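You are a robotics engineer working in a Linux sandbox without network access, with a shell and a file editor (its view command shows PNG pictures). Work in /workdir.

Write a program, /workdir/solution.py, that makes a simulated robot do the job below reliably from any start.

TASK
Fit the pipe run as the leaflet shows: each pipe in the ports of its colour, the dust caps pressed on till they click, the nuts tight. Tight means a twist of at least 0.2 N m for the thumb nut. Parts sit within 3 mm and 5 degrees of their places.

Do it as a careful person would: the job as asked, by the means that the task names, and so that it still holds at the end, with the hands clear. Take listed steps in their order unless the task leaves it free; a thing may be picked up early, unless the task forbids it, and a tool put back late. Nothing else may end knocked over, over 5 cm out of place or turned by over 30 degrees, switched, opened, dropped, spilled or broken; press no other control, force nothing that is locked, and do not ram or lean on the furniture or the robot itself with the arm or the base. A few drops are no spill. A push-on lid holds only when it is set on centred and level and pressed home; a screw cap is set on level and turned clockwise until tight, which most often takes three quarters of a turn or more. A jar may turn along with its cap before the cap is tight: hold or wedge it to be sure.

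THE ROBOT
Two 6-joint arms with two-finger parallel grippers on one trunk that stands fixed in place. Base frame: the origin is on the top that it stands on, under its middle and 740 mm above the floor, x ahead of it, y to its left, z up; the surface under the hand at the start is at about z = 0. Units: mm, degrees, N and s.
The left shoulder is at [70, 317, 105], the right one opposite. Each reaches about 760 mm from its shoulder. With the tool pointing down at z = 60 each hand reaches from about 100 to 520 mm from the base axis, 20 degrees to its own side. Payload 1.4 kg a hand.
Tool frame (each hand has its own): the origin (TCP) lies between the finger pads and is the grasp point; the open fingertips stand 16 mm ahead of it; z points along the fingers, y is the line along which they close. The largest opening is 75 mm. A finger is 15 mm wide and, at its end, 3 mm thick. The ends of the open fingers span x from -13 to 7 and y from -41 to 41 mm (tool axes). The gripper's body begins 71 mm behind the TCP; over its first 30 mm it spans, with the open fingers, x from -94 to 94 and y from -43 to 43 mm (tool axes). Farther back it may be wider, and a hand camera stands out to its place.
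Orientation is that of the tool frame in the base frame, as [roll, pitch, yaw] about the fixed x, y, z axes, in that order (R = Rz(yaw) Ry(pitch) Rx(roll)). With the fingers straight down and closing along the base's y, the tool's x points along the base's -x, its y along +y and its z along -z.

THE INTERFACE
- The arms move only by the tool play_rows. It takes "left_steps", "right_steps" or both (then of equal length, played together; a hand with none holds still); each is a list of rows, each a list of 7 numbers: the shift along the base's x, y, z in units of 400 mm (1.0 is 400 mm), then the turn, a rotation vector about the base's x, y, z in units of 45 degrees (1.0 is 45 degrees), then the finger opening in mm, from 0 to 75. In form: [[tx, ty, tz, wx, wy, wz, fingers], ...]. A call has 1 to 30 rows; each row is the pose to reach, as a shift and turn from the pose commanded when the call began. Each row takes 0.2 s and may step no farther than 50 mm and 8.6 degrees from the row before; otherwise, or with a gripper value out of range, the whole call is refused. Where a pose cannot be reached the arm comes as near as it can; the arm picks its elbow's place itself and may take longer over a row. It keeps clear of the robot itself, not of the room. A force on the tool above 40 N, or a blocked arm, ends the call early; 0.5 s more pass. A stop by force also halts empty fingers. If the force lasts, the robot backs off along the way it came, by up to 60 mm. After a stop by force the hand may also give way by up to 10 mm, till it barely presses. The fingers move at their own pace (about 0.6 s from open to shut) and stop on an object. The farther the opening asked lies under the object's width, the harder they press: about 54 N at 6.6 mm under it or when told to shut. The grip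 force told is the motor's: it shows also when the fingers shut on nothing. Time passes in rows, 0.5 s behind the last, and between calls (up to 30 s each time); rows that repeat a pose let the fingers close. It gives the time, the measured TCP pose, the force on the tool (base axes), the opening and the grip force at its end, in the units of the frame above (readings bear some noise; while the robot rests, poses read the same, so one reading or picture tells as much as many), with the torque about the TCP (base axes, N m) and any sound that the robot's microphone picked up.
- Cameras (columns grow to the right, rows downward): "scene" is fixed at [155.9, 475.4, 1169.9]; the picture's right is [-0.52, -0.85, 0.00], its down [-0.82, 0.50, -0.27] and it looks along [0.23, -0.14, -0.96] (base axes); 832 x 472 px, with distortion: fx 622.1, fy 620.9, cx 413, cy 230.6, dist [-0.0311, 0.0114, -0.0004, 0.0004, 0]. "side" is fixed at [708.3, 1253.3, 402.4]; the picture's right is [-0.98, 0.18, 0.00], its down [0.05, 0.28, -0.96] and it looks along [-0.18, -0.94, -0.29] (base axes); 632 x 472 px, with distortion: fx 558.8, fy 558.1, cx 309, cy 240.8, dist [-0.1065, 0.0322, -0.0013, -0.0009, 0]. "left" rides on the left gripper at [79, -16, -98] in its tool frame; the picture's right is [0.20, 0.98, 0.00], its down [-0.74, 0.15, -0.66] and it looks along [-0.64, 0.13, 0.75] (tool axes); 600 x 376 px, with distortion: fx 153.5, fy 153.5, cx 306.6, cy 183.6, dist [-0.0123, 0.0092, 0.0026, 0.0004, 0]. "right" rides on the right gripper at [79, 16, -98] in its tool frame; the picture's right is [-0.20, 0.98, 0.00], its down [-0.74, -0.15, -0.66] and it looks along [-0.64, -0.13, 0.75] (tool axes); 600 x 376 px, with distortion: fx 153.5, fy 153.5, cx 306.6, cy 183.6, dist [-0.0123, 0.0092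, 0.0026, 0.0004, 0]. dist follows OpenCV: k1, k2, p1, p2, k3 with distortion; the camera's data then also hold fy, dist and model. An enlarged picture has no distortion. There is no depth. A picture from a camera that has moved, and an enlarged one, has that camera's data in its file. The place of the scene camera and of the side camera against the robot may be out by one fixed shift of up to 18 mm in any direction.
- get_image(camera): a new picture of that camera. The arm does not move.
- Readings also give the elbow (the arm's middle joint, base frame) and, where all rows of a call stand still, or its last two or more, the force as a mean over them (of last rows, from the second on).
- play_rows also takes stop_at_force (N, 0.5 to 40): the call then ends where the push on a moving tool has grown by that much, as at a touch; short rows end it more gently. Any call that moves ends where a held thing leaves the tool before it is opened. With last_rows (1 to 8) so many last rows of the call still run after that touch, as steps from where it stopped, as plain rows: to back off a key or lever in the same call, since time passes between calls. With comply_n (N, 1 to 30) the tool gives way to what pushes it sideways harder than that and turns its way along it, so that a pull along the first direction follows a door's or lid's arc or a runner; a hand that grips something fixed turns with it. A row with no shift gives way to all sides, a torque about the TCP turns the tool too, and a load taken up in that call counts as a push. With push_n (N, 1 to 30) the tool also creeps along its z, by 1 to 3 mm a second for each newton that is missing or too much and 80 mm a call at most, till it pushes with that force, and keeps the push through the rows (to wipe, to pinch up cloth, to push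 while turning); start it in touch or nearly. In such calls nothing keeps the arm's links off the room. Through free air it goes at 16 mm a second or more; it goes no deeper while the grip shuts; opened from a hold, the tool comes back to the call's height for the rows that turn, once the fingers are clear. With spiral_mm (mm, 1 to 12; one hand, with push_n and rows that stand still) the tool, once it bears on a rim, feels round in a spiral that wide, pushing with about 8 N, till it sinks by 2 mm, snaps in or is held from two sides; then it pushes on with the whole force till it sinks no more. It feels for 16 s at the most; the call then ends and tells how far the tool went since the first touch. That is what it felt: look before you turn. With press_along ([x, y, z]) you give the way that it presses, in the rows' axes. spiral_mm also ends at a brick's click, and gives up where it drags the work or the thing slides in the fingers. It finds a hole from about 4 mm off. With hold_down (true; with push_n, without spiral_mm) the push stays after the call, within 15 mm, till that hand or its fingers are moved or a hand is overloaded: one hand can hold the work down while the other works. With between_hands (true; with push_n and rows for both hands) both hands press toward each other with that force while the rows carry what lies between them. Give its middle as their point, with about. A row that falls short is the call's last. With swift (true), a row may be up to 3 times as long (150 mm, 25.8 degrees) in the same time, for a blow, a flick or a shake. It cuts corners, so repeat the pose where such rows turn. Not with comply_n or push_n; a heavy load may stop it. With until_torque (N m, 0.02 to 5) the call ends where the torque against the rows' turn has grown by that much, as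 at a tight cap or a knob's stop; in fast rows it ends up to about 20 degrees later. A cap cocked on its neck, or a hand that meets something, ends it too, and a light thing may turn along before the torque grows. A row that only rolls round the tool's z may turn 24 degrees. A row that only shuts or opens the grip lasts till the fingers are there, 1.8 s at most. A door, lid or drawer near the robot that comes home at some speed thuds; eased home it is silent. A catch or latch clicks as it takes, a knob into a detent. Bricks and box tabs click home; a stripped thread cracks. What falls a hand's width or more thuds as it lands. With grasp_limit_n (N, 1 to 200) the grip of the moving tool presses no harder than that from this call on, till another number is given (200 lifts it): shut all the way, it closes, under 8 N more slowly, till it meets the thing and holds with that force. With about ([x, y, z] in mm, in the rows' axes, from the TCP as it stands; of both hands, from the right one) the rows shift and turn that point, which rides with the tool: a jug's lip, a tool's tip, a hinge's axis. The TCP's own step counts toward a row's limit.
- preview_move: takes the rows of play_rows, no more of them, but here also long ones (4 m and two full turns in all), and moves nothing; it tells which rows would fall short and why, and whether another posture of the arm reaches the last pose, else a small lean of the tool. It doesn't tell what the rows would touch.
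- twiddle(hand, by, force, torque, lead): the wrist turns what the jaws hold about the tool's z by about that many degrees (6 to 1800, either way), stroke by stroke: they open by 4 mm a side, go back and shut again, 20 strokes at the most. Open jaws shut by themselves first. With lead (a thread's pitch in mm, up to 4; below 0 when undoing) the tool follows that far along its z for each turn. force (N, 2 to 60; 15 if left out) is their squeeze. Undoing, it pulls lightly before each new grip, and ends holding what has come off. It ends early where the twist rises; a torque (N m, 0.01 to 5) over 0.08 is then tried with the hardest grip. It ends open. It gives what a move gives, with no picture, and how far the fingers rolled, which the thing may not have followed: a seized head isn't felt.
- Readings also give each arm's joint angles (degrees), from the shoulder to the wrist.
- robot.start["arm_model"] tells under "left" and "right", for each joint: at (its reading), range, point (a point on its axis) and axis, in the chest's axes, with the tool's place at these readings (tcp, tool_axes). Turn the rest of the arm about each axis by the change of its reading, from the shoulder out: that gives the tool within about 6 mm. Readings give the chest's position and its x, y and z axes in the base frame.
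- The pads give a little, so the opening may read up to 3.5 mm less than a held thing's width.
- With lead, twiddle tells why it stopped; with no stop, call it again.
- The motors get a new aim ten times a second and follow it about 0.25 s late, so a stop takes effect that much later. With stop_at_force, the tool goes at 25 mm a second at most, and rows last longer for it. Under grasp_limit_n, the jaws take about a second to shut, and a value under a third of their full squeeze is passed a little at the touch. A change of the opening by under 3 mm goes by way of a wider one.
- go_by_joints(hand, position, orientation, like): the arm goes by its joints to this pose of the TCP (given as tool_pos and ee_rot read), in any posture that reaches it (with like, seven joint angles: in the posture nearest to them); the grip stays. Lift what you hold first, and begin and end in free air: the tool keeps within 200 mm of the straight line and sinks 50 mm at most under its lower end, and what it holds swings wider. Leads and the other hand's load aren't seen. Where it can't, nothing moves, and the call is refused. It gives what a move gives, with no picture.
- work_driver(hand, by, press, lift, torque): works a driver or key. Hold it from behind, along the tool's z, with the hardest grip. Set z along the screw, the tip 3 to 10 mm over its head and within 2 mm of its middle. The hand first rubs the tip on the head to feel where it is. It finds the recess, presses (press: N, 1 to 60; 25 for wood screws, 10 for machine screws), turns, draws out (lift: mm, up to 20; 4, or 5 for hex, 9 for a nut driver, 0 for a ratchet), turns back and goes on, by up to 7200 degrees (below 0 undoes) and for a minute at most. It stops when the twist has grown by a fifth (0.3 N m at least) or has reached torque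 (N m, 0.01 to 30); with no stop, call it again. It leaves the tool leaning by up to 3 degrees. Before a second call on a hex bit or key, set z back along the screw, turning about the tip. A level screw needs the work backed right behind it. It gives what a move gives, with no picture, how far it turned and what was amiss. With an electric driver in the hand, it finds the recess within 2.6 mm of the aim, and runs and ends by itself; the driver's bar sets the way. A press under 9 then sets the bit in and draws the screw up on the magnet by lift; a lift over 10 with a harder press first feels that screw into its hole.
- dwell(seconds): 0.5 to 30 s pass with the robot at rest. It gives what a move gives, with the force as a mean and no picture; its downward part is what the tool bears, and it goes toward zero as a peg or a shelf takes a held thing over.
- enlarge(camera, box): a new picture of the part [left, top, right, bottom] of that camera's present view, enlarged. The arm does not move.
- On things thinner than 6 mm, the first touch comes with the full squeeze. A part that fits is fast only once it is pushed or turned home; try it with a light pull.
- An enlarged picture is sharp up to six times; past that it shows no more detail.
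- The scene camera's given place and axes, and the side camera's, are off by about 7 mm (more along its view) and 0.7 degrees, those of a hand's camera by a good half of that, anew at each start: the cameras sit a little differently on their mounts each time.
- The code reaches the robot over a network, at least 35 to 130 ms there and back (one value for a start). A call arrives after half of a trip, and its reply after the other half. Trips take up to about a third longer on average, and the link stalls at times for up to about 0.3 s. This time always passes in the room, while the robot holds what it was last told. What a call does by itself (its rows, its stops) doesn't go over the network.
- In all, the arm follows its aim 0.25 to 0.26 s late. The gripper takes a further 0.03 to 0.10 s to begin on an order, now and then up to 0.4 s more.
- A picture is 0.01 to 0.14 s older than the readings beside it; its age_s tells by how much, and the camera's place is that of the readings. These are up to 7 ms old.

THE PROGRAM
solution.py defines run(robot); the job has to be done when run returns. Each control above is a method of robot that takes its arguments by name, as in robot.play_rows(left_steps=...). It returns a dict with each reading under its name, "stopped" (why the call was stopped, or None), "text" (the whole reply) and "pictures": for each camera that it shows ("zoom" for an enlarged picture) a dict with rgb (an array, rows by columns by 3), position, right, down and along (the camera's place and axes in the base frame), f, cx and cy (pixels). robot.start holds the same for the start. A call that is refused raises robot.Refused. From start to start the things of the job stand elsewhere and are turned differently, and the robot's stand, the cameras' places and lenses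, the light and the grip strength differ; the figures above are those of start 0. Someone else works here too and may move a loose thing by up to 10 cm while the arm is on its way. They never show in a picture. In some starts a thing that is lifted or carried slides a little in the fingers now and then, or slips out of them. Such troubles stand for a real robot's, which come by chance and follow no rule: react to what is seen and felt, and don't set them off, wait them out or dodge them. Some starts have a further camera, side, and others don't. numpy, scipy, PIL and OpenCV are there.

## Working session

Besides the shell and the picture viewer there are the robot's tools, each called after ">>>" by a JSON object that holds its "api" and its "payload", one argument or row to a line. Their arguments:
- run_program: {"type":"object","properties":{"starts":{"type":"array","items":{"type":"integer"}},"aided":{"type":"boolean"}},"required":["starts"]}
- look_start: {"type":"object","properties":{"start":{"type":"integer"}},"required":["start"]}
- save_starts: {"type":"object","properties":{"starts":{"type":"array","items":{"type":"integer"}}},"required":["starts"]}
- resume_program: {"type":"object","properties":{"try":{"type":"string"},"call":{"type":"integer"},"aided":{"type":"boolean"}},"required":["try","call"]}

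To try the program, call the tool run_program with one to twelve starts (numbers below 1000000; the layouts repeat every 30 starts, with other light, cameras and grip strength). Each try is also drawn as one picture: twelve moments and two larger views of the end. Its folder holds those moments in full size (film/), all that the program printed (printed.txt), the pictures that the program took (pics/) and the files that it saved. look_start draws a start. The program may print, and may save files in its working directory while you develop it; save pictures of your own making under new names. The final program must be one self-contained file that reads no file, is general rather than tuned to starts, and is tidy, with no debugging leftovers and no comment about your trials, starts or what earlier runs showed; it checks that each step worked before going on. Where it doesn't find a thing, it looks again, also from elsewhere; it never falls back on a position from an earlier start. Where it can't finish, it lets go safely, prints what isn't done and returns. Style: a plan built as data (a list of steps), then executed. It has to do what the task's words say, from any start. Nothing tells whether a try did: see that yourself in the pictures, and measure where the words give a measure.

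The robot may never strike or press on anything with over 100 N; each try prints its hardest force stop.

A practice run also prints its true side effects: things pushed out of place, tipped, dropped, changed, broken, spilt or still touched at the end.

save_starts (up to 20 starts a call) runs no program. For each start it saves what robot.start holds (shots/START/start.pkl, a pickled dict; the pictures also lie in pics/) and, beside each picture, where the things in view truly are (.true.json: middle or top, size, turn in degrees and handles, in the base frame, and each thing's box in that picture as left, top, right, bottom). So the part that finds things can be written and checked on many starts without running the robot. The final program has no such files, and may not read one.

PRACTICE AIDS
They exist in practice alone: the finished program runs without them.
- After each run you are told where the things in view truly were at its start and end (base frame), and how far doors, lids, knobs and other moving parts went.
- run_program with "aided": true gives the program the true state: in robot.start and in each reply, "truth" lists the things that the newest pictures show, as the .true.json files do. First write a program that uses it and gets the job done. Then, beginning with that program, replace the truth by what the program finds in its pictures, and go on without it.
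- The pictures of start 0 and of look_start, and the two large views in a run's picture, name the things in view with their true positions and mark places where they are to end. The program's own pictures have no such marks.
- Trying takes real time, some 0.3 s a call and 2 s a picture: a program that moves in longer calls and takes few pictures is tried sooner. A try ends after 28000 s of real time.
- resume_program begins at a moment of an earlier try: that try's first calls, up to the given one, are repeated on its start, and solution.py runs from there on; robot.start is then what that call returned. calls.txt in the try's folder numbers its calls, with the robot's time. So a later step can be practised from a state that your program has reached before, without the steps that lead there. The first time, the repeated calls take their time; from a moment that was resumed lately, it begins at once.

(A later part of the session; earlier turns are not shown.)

View /workdir/runs/002_start0/pics/001_zoom.png

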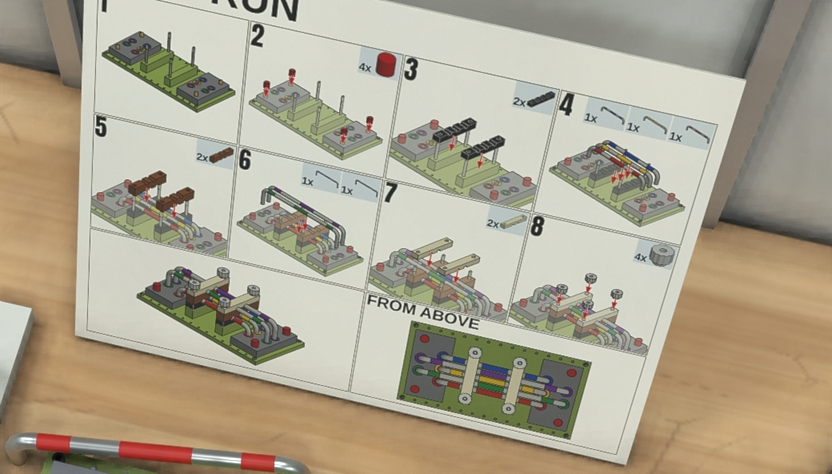

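View /workdir/runs/002_start0/pics/002_zoom.png

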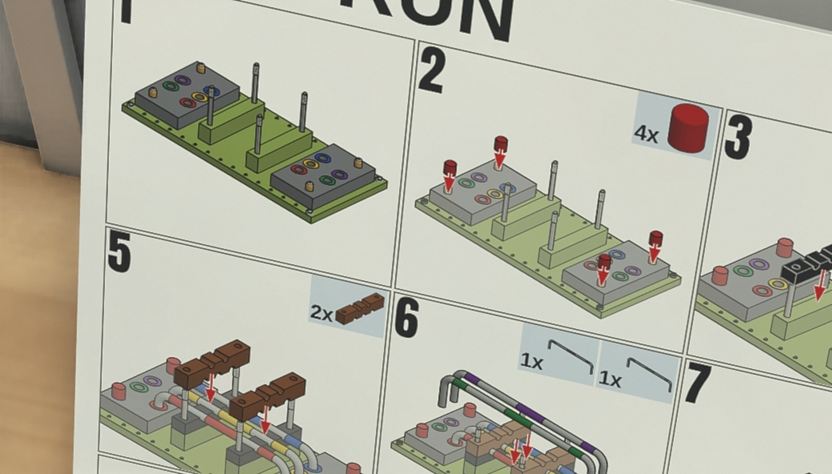

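View /workdir/runs/002_start0/pics/003_zoom.png

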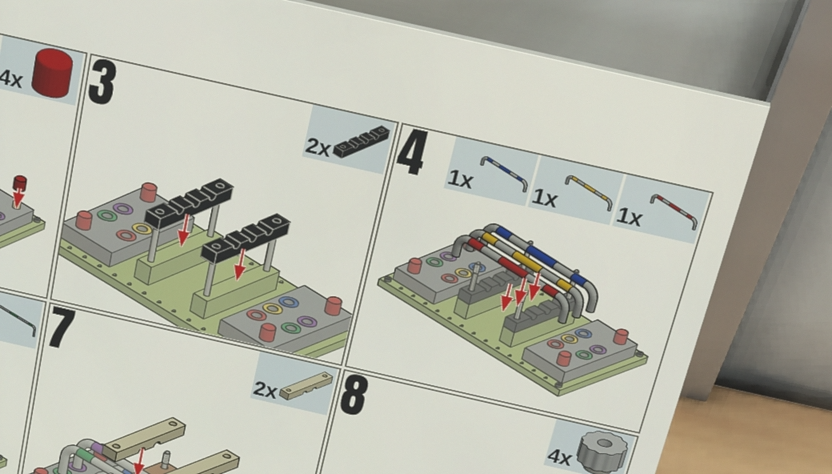

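View /workdir/runs/002_start0/pics/004_zoom.png

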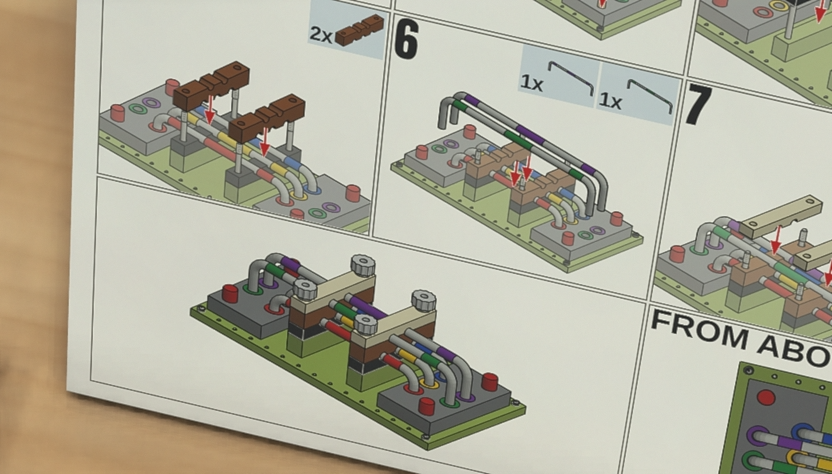

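View /workdir/runs/002_start0/pics/005_zoom.png

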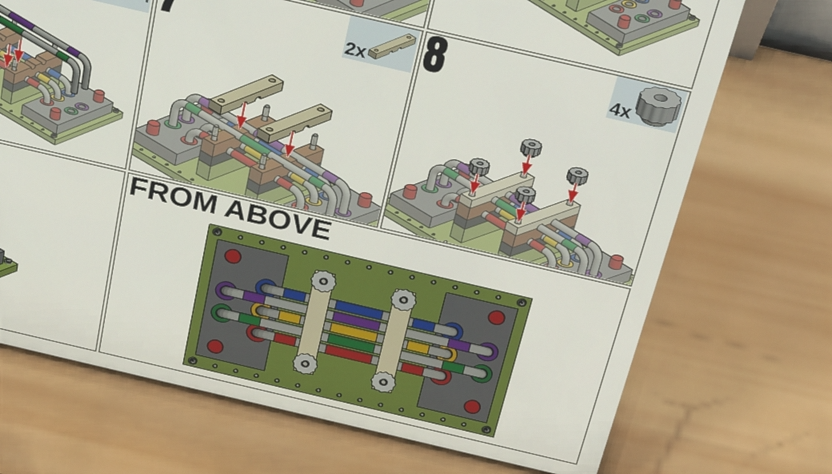

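View /workdir/runs/002_start0/pics/006_zoom.png

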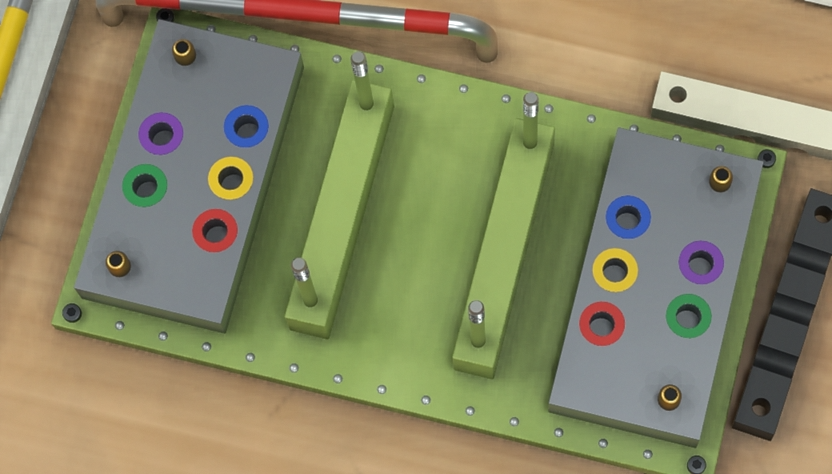

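View /workdir/runs/002_start0/pics/007_zoom.png

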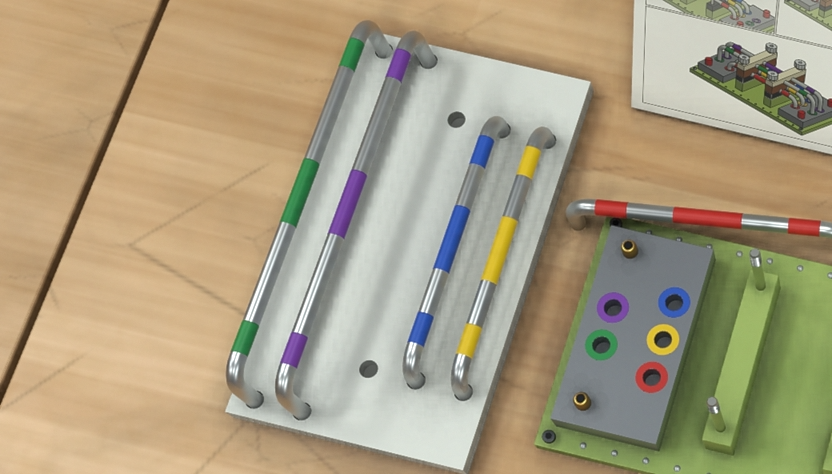

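View /workdir/runs/002_start0/pics/008_zoom.png

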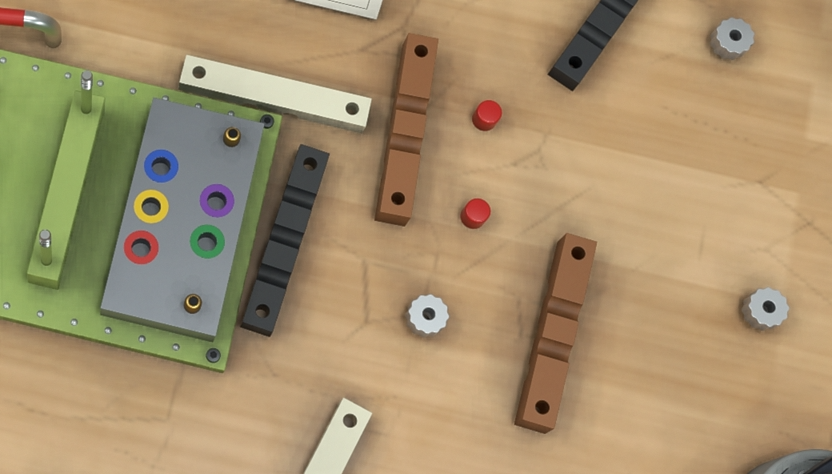

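View /workdir/runs/002_start0/pics/010_zoom.png

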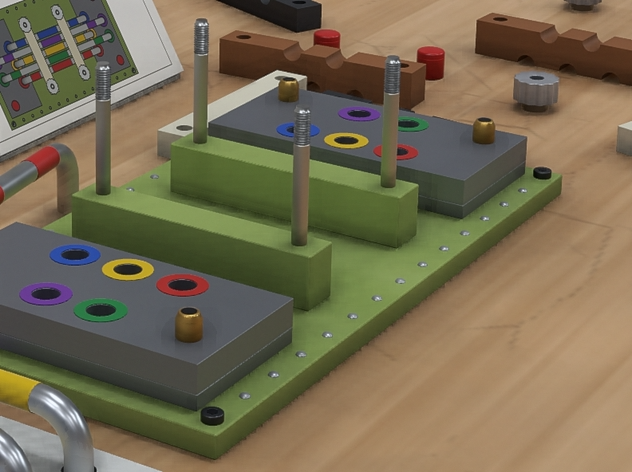

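View /workdir/runs/002_start0/film.png

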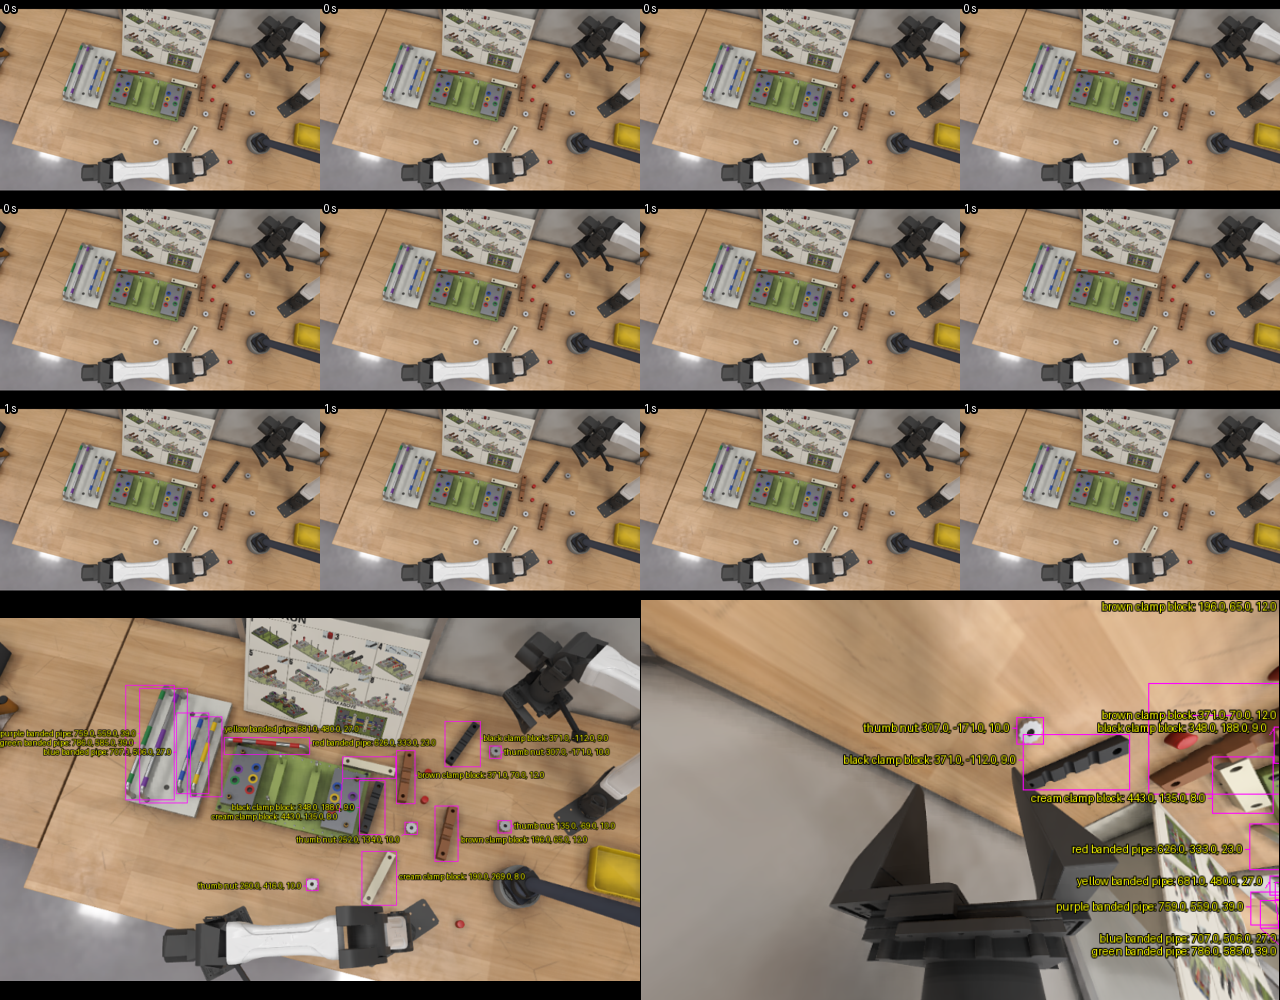

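```bash
cd /workdir; cat > mont.py <<'EOF'
import sys, numpy as np, cv2
def mont(files,out,cols=2,scale=1.0,labels=None):
    ims=[]
    for i,f in enumerate(files):
        im=cv2.imread(f) if isinstance(f,str) else f
        if im is None: continue
        if scale!=1: im=cv2.resize(im,None,fx=scale,fy=scale,interpolation=cv2.INTER_AREA if scale<1 else cv2.INTER_CUBIC)
        im=im.copy()
        l=labels[i] if labels else (f[-32:] if isinstance(f,str) else str(i))
        cv2.putText(im,l,(4,14),0,0.45,(0,0,0),3);cv2.putText(im,l,(4,14),0,0.45,(255,255,0),1)
        ims.append(im)
    h=max(i.shape[0] for i in ims);w=max(i.shape[1] for i in ims)
    rows=(len(ims)+cols-1)//cols
    M=np.zeros((rows*h,cols*w,3),np.uint8)
    for k,im in enumerate(ims):
        r,c=divmod(k,cols);M[r*h:r*h+im.shape[0],c*w:c*w+im.shape[1]]=im
    cv2.imwrite(out,M)
if __name__=='__main__':
    mont(sys.argv[4:],sys.argv[1],int(sys.argv[2]),float(sys.argv[3]))
EOF
mkdir -p v
python3 mont.py v/a.png 2 1 shots/{1,2,3,4,5,6}/pics/000_scene.png
python3 mont.py v/b.png 2 1 shots/{7,8,9,10,11,12}/pics/000_scene.png
python3 mont.py v/c.png 2 1 shots/{13,14,15,16,17,18,19}/pics/000_scene.png
python3 - <<'EOF'
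import pickle,json,numpy as np
np.set_printoptions(precision=2,suppress=True,linewidth=200)
for s in range(20):
    d=pickle.load(open(f'shots/{s}/start.pkl','rb'))
    p=d['pictures']
    print(s,list(p),d['left_tool_pos'],d['right_tool_pos'],d['chest position'],p['scene']['position'],p['scene']['along'],p['scene']['f'],p['scene']['rgb'].shape,p['left']['f'],p['left']['rgb'].shape)
print(d.keys(), p['left'].keys())
EOF
```

```text
0 ['scene', 'right', 'left', 'side'] [198.8, 625.9, 113.4] [299.2, -242.6, 126.4] [0.0, 0.1, 105.1] [ 155.9  475.4 1169.9] [ 0.23 -0.14 -0.96] 622.1 (472, 832, 3) 153.5 (376, 600, 3)
1 ['scene', 'right', 'left', 'side'] [398.9, 293.9, 122.7] [397.3, -294.6, 126.9] [0.2, 0.0, 104.9] [  -9.6  148.9 1116.7] [ 0.25  0.06 -0.97] 622.1 (472, 832, 3) 153.5 (376, 600, 3)
2 ['scene', 'right', 'left', 'side'] [398.2, 294.6, 106.7] [84.9, -638.9, 123.4] [0.2, 0.1, 105.1] [ 471.7 -204.6 1197.7] [-0.14 -0.08 -0.99] 507.9 (472, 832, 3) 153.5 (376, 600, 3)
3 ['scene', 'right', 'left', 'side'] [397.3, 293.4, 125.2] [398.0, -294.4, 126.1] [-0.2, -0.1, 104.9] [ -78.5  -94.3 1161.9] [ 0.34 -0.12 -0.93] 618.4 (472, 832, 3) 153.5 (376, 600, 3)
4 ['scene', 'right', 'left', 'side'] [396.8, 294.1, 119.9] [397.8, -294.7, 126.5] [-0.0, -0.2, 105.0] [-436.2 -851.2  483.2] [ 0.63  0.7  -0.34] 622.1 (472, 832, 3) 153.5 (376, 600, 3)
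5 ['scene', 'right', 'left', 'side'] [396.8, 294.5, 118.8] [397.9, -294.0, 125.8] [0.0, -0.0, 105.0] [ -63.2 -211.6 1148.8] [ 0.23  0.13 -0.96] 525.8 (472, 832, 3) 153.5 (376, 600, 3)
6 ['scene', 'right', 'left', 'side'] [398.5, 294.5, 118.9] [398.2, -294.8, 125.4] [-0.1, -0.0, 105.0] [ 277.6  215.3 1211.4] [ 0.01 -0.08 -1.  ] 406.6 (472, 832, 3) 153.5 (376, 600, 3)
7 ['scene', 'right', 'left', 'side'] [397.3, 294.2, 117.6] [397.3, -294.3, 125.0] [-0.1, -0.1, 105.0] [ 166.6   74.4 1220.8] [ 0.07  0.2  -0.98] 372.1 (472, 832, 3) 153.5 (376, 600, 3)
8 ['scene', 'right', 'left', 'side'] [397.8, 294.0, 112.7] [397.3, -293.5, 125.0] [0.2, 0.1, 105.0] [-239.2 -859.1 1098.7] [ 0.36  0.56 -0.75] 622.1 (472, 832, 3) 153.5 (376, 600, 3)
9 ['scene', 'right', 'left', 'side'] [397.8, 293.8, 116.6] [397.4, -294.8, 124.6] [-0.1, 0.0, 105.0] [   3.    80.  1182.3] [ 0.22  0.09 -0.97] 618.6 (472, 832, 3) 153.5 (376, 600, 3)
10 ['scene', 'right', 'left', 'side'] [397.3, 294.6, 107.5] [397.9, -294.0, 124.1] [-0.2, 0.0, 104.9] [  14.3 -259.  1180.2] [ 0.22  0.02 -0.97] 622.1 (472, 832, 3) 153.5 (376, 600, 3)
11 ['scene', 'right', 'left', 'side'] [397.6, 294.6, 117.8] [398.0, -294.8, 125.0] [0.2, 0.1, 105.1] [ 580.   161.3 1581.8] [-0.21  0.11 -0.97] 613.7 (472, 832, 3) 153.5 (376, 600, 3)
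12 ['scene', 'right', 'left', 'side'] [397.5, 293.7, 117.9] [397.5, -294.1, 125.3] [0.0, 0.1, 105.0] [ 450.1  283.4 1231.5] [-0.13 -0.06 -0.99] 619.5 (472, 832, 3) 153.5 (376, 600, 3)
13 ['scene', 'right', 'left', 'side'] [397.6, 294.2, 117.8] [397.5, -294.3, 124.7] [0.2, 0.1, 105.1] [  -8.3   64.5 1152.1] [ 0.21  0.04 -0.98] 622.1 (472, 832, 3) 153.5 (376, 600, 3)
14 ['scene', 'right', 'left', 'side'] [397.3, 294.2, 117.1] [187.4, -526.7, 125.0] [-0.1, 0.1, 105.0] [ 445.3 -182.2 1131.5] [-0.15  0.06 -0.99] 491.8 (472, 832, 3) 153.5 (376, 600, 3)
15 ['scene', 'right', 'left', 'side'] [398.0, 293.5, 117.5] [397.8, -294.7, 124.9] [-0.0, -0.1, 105.0] [-144.7  401.8 1144.5] [ 0.41 -0.14 -0.9 ] 622.1 (472, 832, 3) 153.5 (376, 600, 3)
16 ['scene', 'right', 'left', 'side'] [397.1, 293.2, 116.8] [398.1, -294.2, 124.3] [0.1, -0.0, 105.0] [-371.3 -873.2 1041.8] [ 0.46  0.58 -0.67] 622.1 (472, 832, 3) 153.5 (376, 600, 3)
17 ['scene', 'right', 'left', 'side'] [397.3, 294.0, 120.4] [397.4, -293.8, 126.4] [0.0, -0.1, 105.1] [-139.2  446.4  996.7] [ 0.38 -0.34 -0.86] 614.8 (472, 832, 3) 153.5 (376, 600, 3)
18 ['scene', 'right', 'left', 'side'] [397.3, 294.6, 116.2] [85.2, -638.9, 123.8] [0.0, -0.0, 105.2] [  189.2 -1300.4   357.4] [ 0.1   0.96 -0.27] 575.6 (472, 832, 3) 153.5 (376, 600, 3)
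19 ['scene', 'right', 'left', 'side'] [397.5, 293.8, 116.7] [398.1, -294.6, 124.6] [0.0, 0.0, 105.1] [-128.   395.2 1022.1] [ 0.4  -0.31 -0.86] 536.1 (472, 832, 3) 153.5 (376, 600, 3)
dict_keys(['stopped', 'text', 't', 'left_tool_pos', 'left_ee_rot', 'left_force', 'left_moment', 'left_grip_width', 'left_grasp_force', 'left_joint angles', 'left_elbow', 'right_tool_pos', 'right_ee_rot', 'right_force', 'right_moment', 'right_grip_width', 'right_grasp_force', 'right_joint angles', 'right_elbow', 'chest position', 'chest axes', 'pictures', 'arm_model']) dict_keys(['position', 'right', 'down', 'along', 'f', 'cx', 'cy', 'fy', 'dist', 'model', 'age_s', 'rgb'])
```

View /workdir/v/a.png

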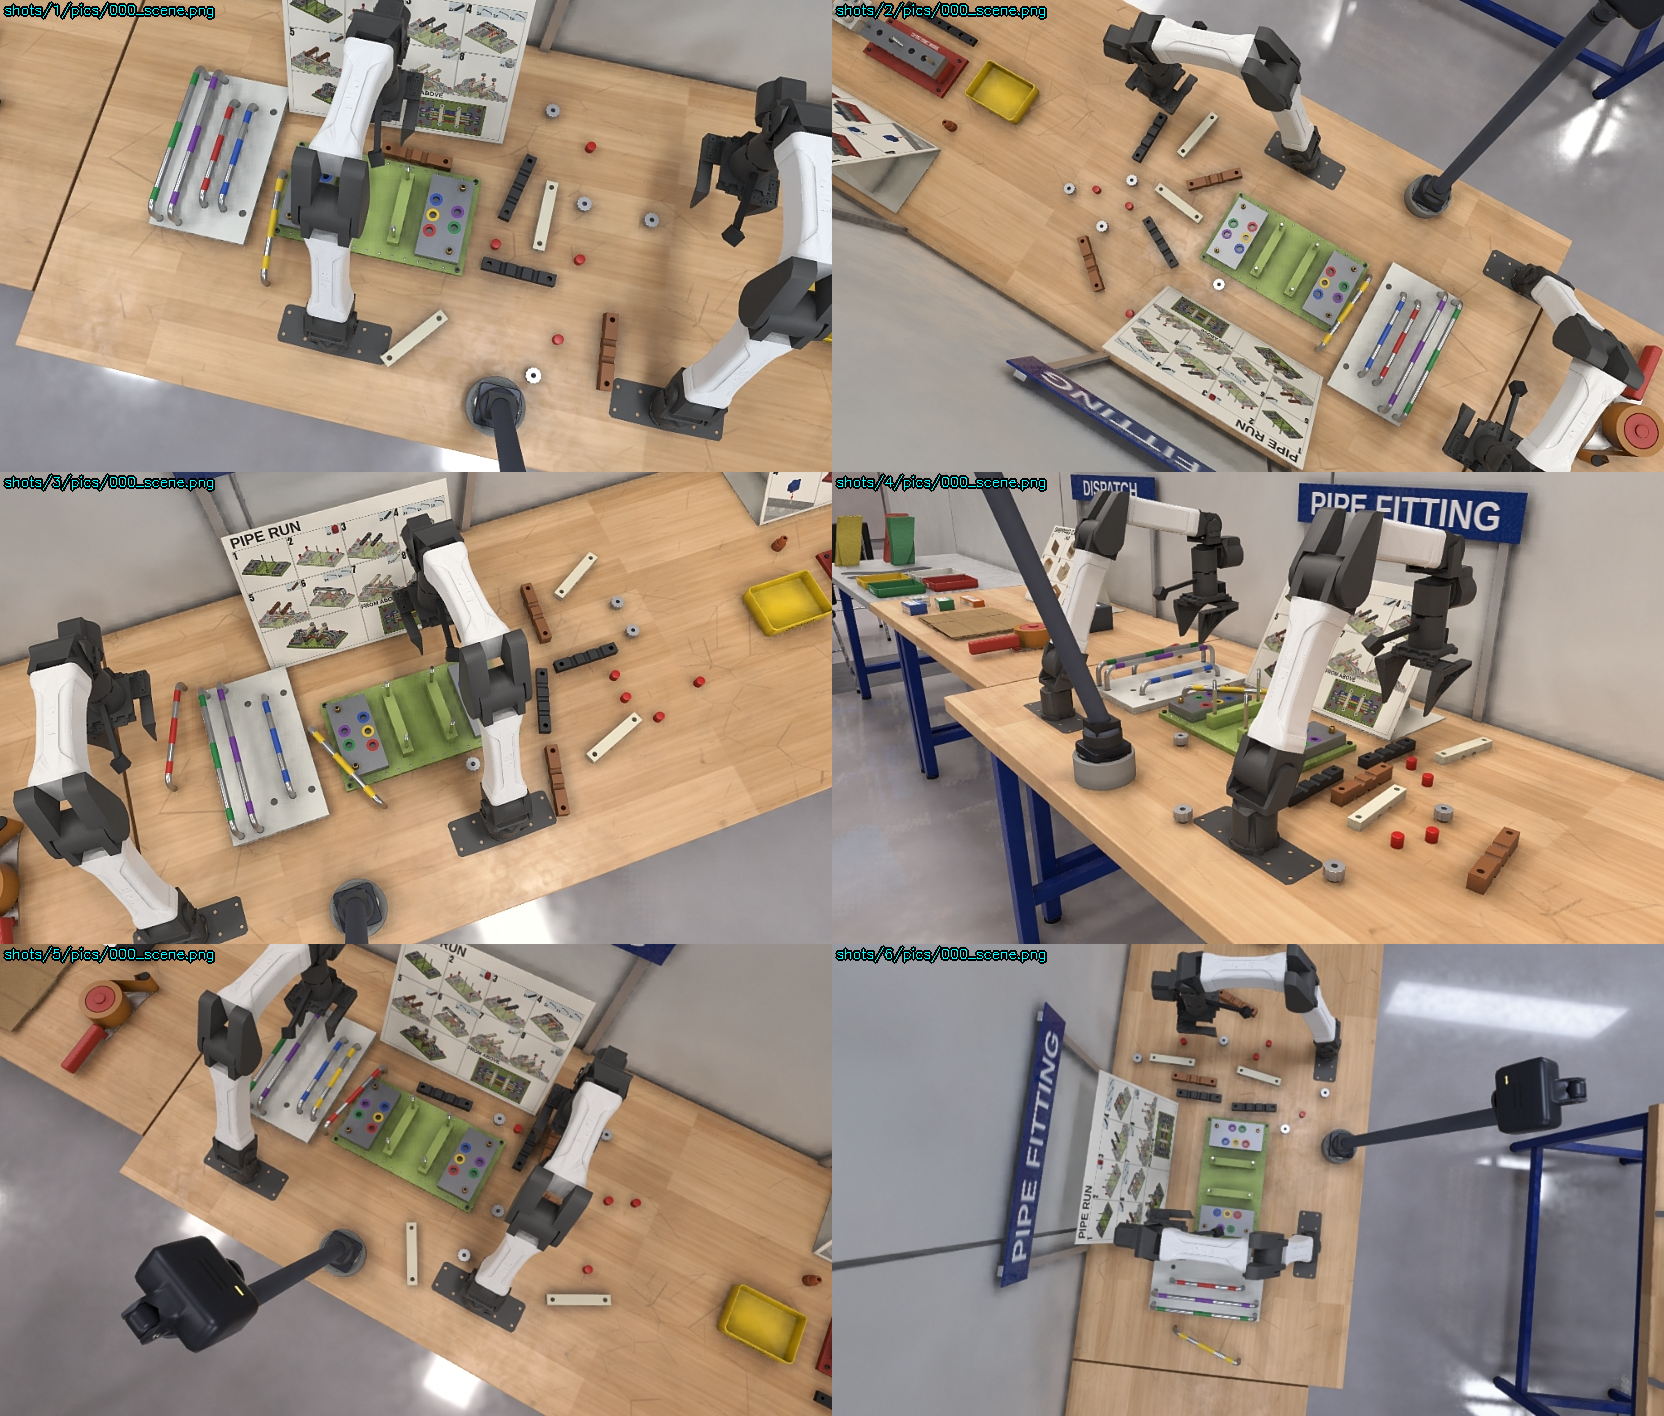

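View /workdir/v/b.png

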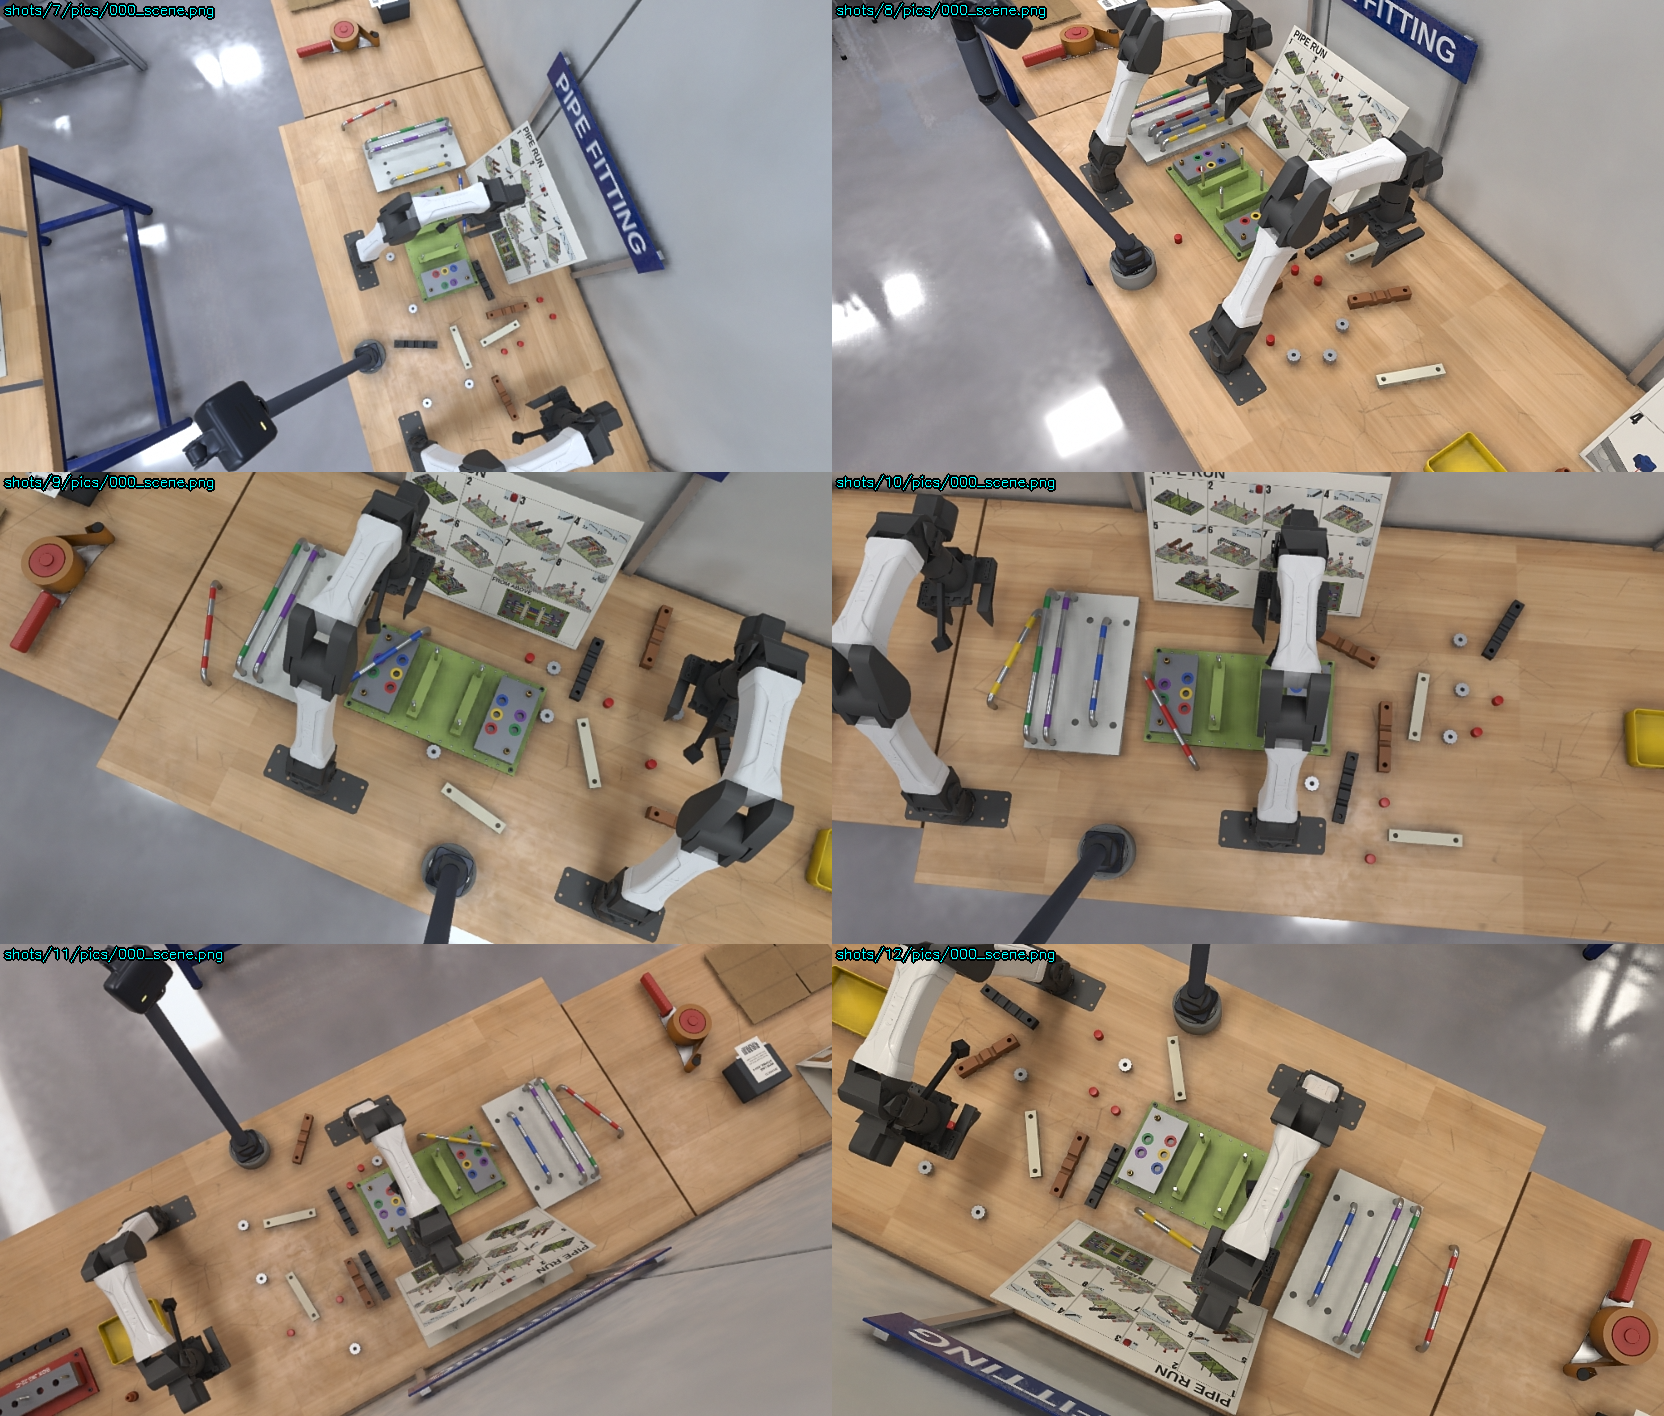

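View /workdir/v/c.png

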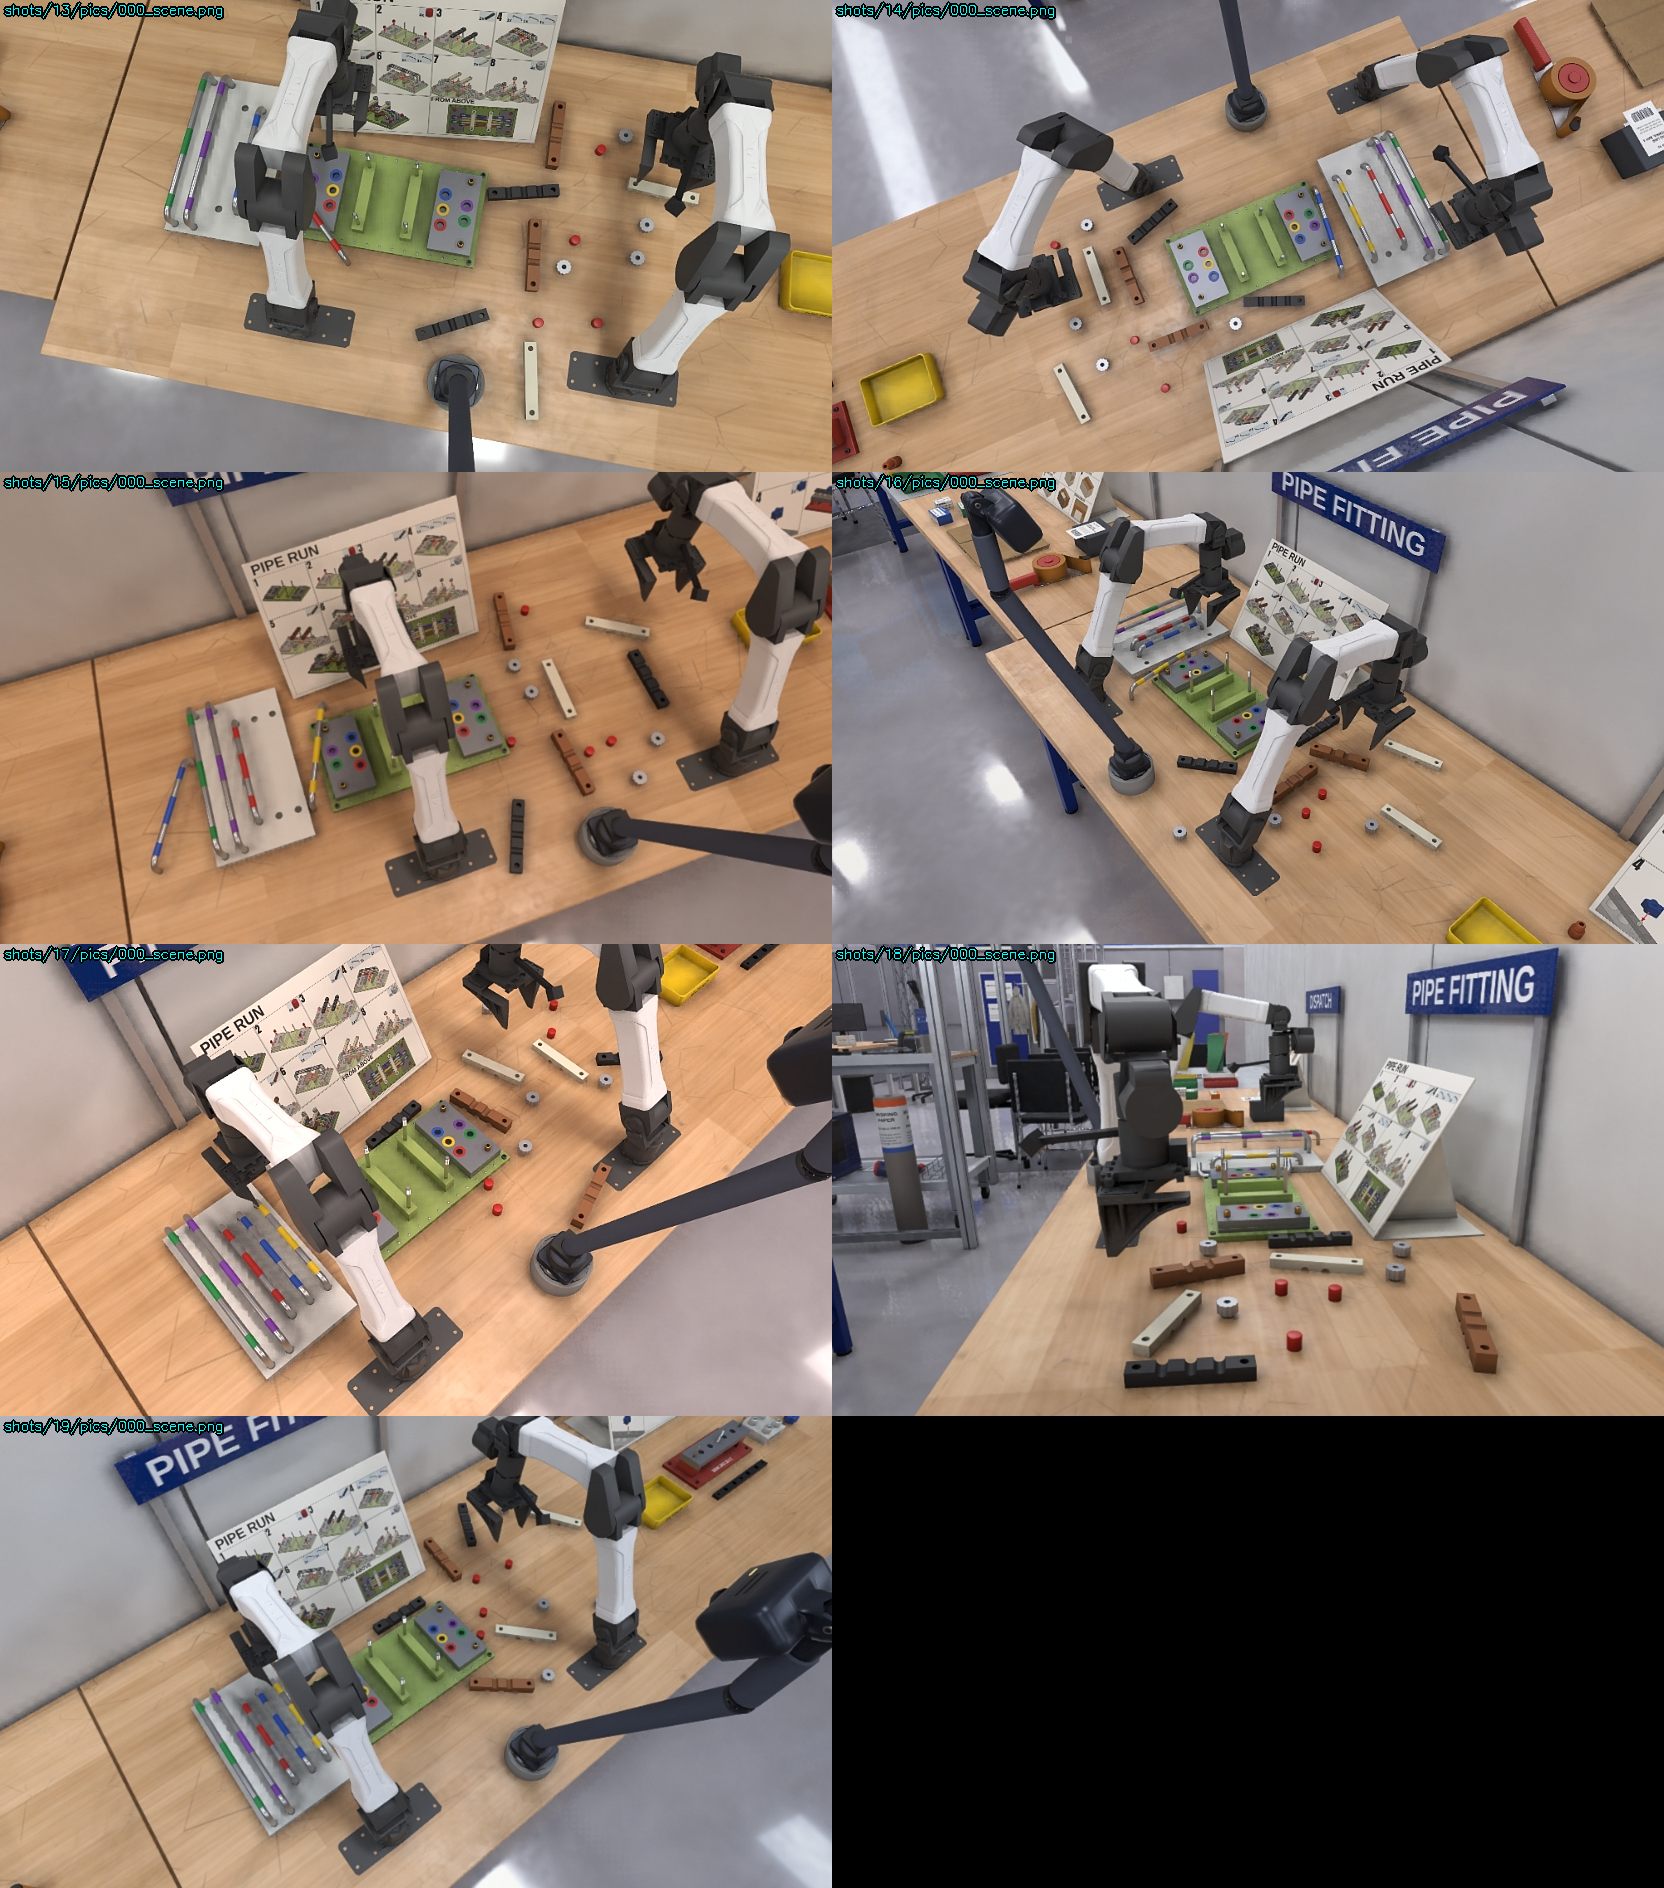

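```bash
cd /workdir; cat > truth.py <<'EOF'
import json,glob,numpy as np
def truth(s):
    out=[]
    for f in sorted(glob.glob(f'/workdir/shots/{s}/pics/*.true.json')):
        for t in json.load(open(f))['things']:
            if not any(t['name']==o['name'] and np.allclose(t['centre'],o['centre'],atol=2) for o in out): out.append(t)
    return out
EOF
python3 - <<'EOF'
from truth import *
names=set()
for s in range(20):
    T=truth(s)
    for t in T:
        names.add((t['name'],tuple(t.get('size',[])),tuple(k for k in t if k not in('name','centre','size','yaw','tilt','foot_top_z','box'))))
    print(s,len(T),' '.join(f"{t['name'][:3]}{t['name'].split()[-1][0]}({t['centre'][0]:.0f},{t['centre'][1]:.0f}"+(f",{t['foot_top_z'][0]:.0f}|{t['yaw']:.0f}" if 'pipe' in t['name'] else '')+(f" TILT{t['tilt']}" if t['tilt'] else '')+")" for t in sorted(T,key=lambda t:t['name'].split()[-1]) ))
for n in names: print(n)
EOF
```

```text
0 16 blab(348,188) blab(371,-112) brob(196,65) brob(371,70) creb(190,269) creb(443,135) dusc(122,374) thun(260,416) thun(307,-171) thun(135,-69) thun(252,134) redp(626,333,0|-127) yelp(681,480,4|-45) blup(707,506,4|-45) grep(786,585,4|-45) purp(759,559,4|-45)
1 16 blab(242,0) blab(401,31) brob(135,-180) brob(419,230) creb(84,159) creb(358,-29) dusc(514,-92) thun(65,-57) thun(391,-223) thun(395,-96) thun(569,-7) redp(342,595,4|0) yelp(226,455,0|6) blup(342,558,4|0) grep(342,669,4|0) purp(342,632,4|0)
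2 16 blab(204,-662) blab(416,-499) brob(218,-466) brob(544,-615) creb(140,-561) creb(312,-510) dusc(384,-704) thun(454,-640) thun(416,-760) thun(322,-639) thun(432,-325) redp(342,95,4|0) yelp(343,-41,0|174) blup(342,58,4|0) grep(342,169,4|0) purp(342,132,4|0)
3 16 blab(261,-469) blab(320,-590) brob(101,-427) brob(450,-532) creb(143,-569) creb(507,-653) dusc(152,-674) thun(414,-707) thun(342,-706) thun(182,-286) thun(422,-400) redp(429,243,0|163) yelp(257,-54,0|-156 TILT8) blup(342,58,4|0) grep(342,169,4|0) purp(342,132,4|0)
4 16 blab(230,-251) blab(421,-255) brob(291,-303) brob(260,-544) creb(256,-360) creb(539,-336) dusc(419,-307) thun(169,21) thun(17,-194) thun(310,-437) thun(81,-426) redp(400,440,0|-157) yelp(366,108,3|-49) blup(342,258,4|0) grep(342,369,4|0) purp(342,332,4|0)
5 16 blab(435,-21) blab(423,-248) brob(318,-349) brob(449,-292) creb(154,-490) creb(72,-131) dusc(444,-208) thun(443,-161) thun(122,-232) thun(245,-254) thun(525,-395) redp(326,159,0|-12 TILT1) yelp(342,221,4|0) blup(342,258,4|0) grep(342,369,4|0) purp(342,332,4|0)
6 16 blab(265,-93) blab(434,-109) brob(355,-412) brob(455,-157) creb(261,-190) creb(529,-209) dusc(503,-273) thun(165,-36) thun(380,-286) thun(634,-202) thun(57,-160) redp(342,445,4|0) yelp(323,621,0|159) blup(280,315,0|-178) grep(342,519,4|0) purp(342,482,4|0)
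7 16 blab(147,-12) blab(419,110) brob(356,-249) brob(459,-6) creb(278,-64) creb(410,-65) dusc(404,-121) thun(155,277) thun(173,95) thun(125,-186) thun(265,-175) redp(238,790,0|-170) yelp(342,521,4|0) blup(439,374,0|75) grep(342,669,4|0) purp(342,632,4|0)
8 16 blab(265,-149) blab(422,-166) brob(189,-197) brob(412,-352) creb(343,-528) creb(490,-237) dusc(304,-192) thun(234,-411) thun(586,-170) thun(300,-366) thun(173,-372) redp(342,395,4|0) yelp(342,321,4|0) blup(342,358,4|0) grep(342,469,4|0) purp(342,432,4|0)
9 16 blab(424,-410) blab(470,-109) brob(249,-378) brob(589,-217) creb(125,0) creb(310,-167) dusc(337,-288) thun(451,-301) thun(195,109) thun(444,-47) thun(346,-67) redp(248,618,0|-159) yelp(342,371,4|0) blup(330,269,3|148) grep(342,519,4|0) purp(342,482,4|0)
10 16 blab(154,-432) blab(496,-735) brob(257,-502) brob(432,-421) creb(72,-584) creb(322,-567) dusc(281,-681) thun(156,-367) thun(266,-627) thun(362,-650) thun(464,-646) redp(256,-88,3|-146) yelp(356,229,0|-18) blup(342,58,4|0) grep(342,169,4|0) purp(342,132,4|0)
11 16 blab(261,143) blab(446,139) brob(36,136) brob(447,97) creb(214,13) creb(409,-45) dusc(180,237) thun(321,-117) thun(176,-101) thun(585,14) thun(185,283) redp(331,858,0|22) yelp(241,496,3|53) blup(342,658,4|0) grep(342,769,4|0) purp(342,732,4|0)
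12 16 blab(159,-359) blab(393,-17) brob(274,-349) brob(403,-91) creb(132,15) creb(396,-176) dusc(248,-116) thun(280,-265) thun(565,-209) thun(531,-348) thun(171,-81) redp(333,681,0|5) yelp(442,178,0|-99) blup(342,458,4|0) grep(342,569,4|0) purp(342,532,4|0)
13 16 blab(101,22) blab(375,-72) brob(256,-107) brob(502,-118) creb(28,-134) creb(425,-337) dusc(133,-133) thun(242,-165) thun(351,-309) thun(284,-298) thun(524,-252) redp(253,309,3|-134) yelp(342,421,4|0) blup(342,458,4|0) grep(342,569,4|0) purp(342,532,4|0)
14 16 blab(162,-306) blab(440,-124) brob(257,-402) brob(425,-348) creb(228,-468) creb(448,-610) dusc(123,-533) thun(311,-548) thun(451,-222) thun(110,-447) thun(417,-525) redp(342,195,4|0) yelp(342,121,4|0) blup(344,52,0|172 TILT1) grep(342,269,4|0) purp(342,232,4|0)
15 16 blab(58,152) blab(272,-234) brob(155,-6) brob(500,-6) creb(311,-48) creb(405,-230) dusc(171,-98) thun(320,10) thun(143,-183) thun(83,-111) thun(388,18) redp(342,595,4|0) yelp(331,456,0|-21 TILT1) blup(305,746,0|154) grep(342,669,4|0) purp(342,632,4|0)
16 16 blab(150,-77) blab(423,-148) brob(266,-239) brob(401,-247) creb(378,-478) creb(541,-347) dusc(233,-318) thun(167,-294) thun(314,-429) thun(439,-18) thun(-6,-198) redp(342,395,4|0) yelp(238,249,0|-169 TILT1) blup(342,358,4|0) grep(342,469,4|0) purp(342,432,4|0)
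17 16 blab(217,-468) blab(419,15) brob(55,-150) brob(329,-135) creb(393,-235) creb(310,-353) dusc(150,-1) thun(279,-233) thun(208,-135) thun(209,-379) thun(520,-350) redp(342,395,4|0) yelp(342,321,4|0) blup(342,358,4|0) grep(342,469,4|0) purp(342,432,4|0)
18 16 blab(181,-766) blab(376,-428) brob(193,-529) brob(508,-729) creb(156,-659) creb(368,-518) dusc(168,-342) thun(471,-569) thun(228,-640) thun(210,-446) thun(508,-493) redp(444,288,0|0) yelp(342,21,4|0) blup(311,-7,-4|180 TILT131) grep(342,169,4|0) purp(342,132,4|0)
19 16 blab(426,2) blab(545,-305) brob(149,-61) brob(492,-180) creb(212,-192) creb(422,-500) dusc(382,-300) thun(104,-154) thun(164,-388) thun(527,-416) thun(243,-278) redp(342,395,4|0) yelp(342,321,4|0) blup(342,358,4|0) grep(342,469,4|0) purp(342,432,4|0)
('black clamp block', (22.0, 136.0, 18.0), ())
('red banded pipe', (226.0, 12.0, 45.0), ())
('brown clamp block', (22.0, 136.0, 24.0), ())
('yellow banded pipe', (226.0, 12.0, 45.0), ())
('cream clamp block', (22.0, 136.0, 16.0), ())
('blue banded pipe', (226.0, 12.0, 45.0), ())
('thumb nut', (27.0, 27.0, 20.0), ())
('green banded pipe', (312.0, 12.0, 69.0), ())
('dust cap', (18.0, 18.0, 18.0), ())
('purple banded pipe', (312.0, 12.0, 69.0), ())
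```

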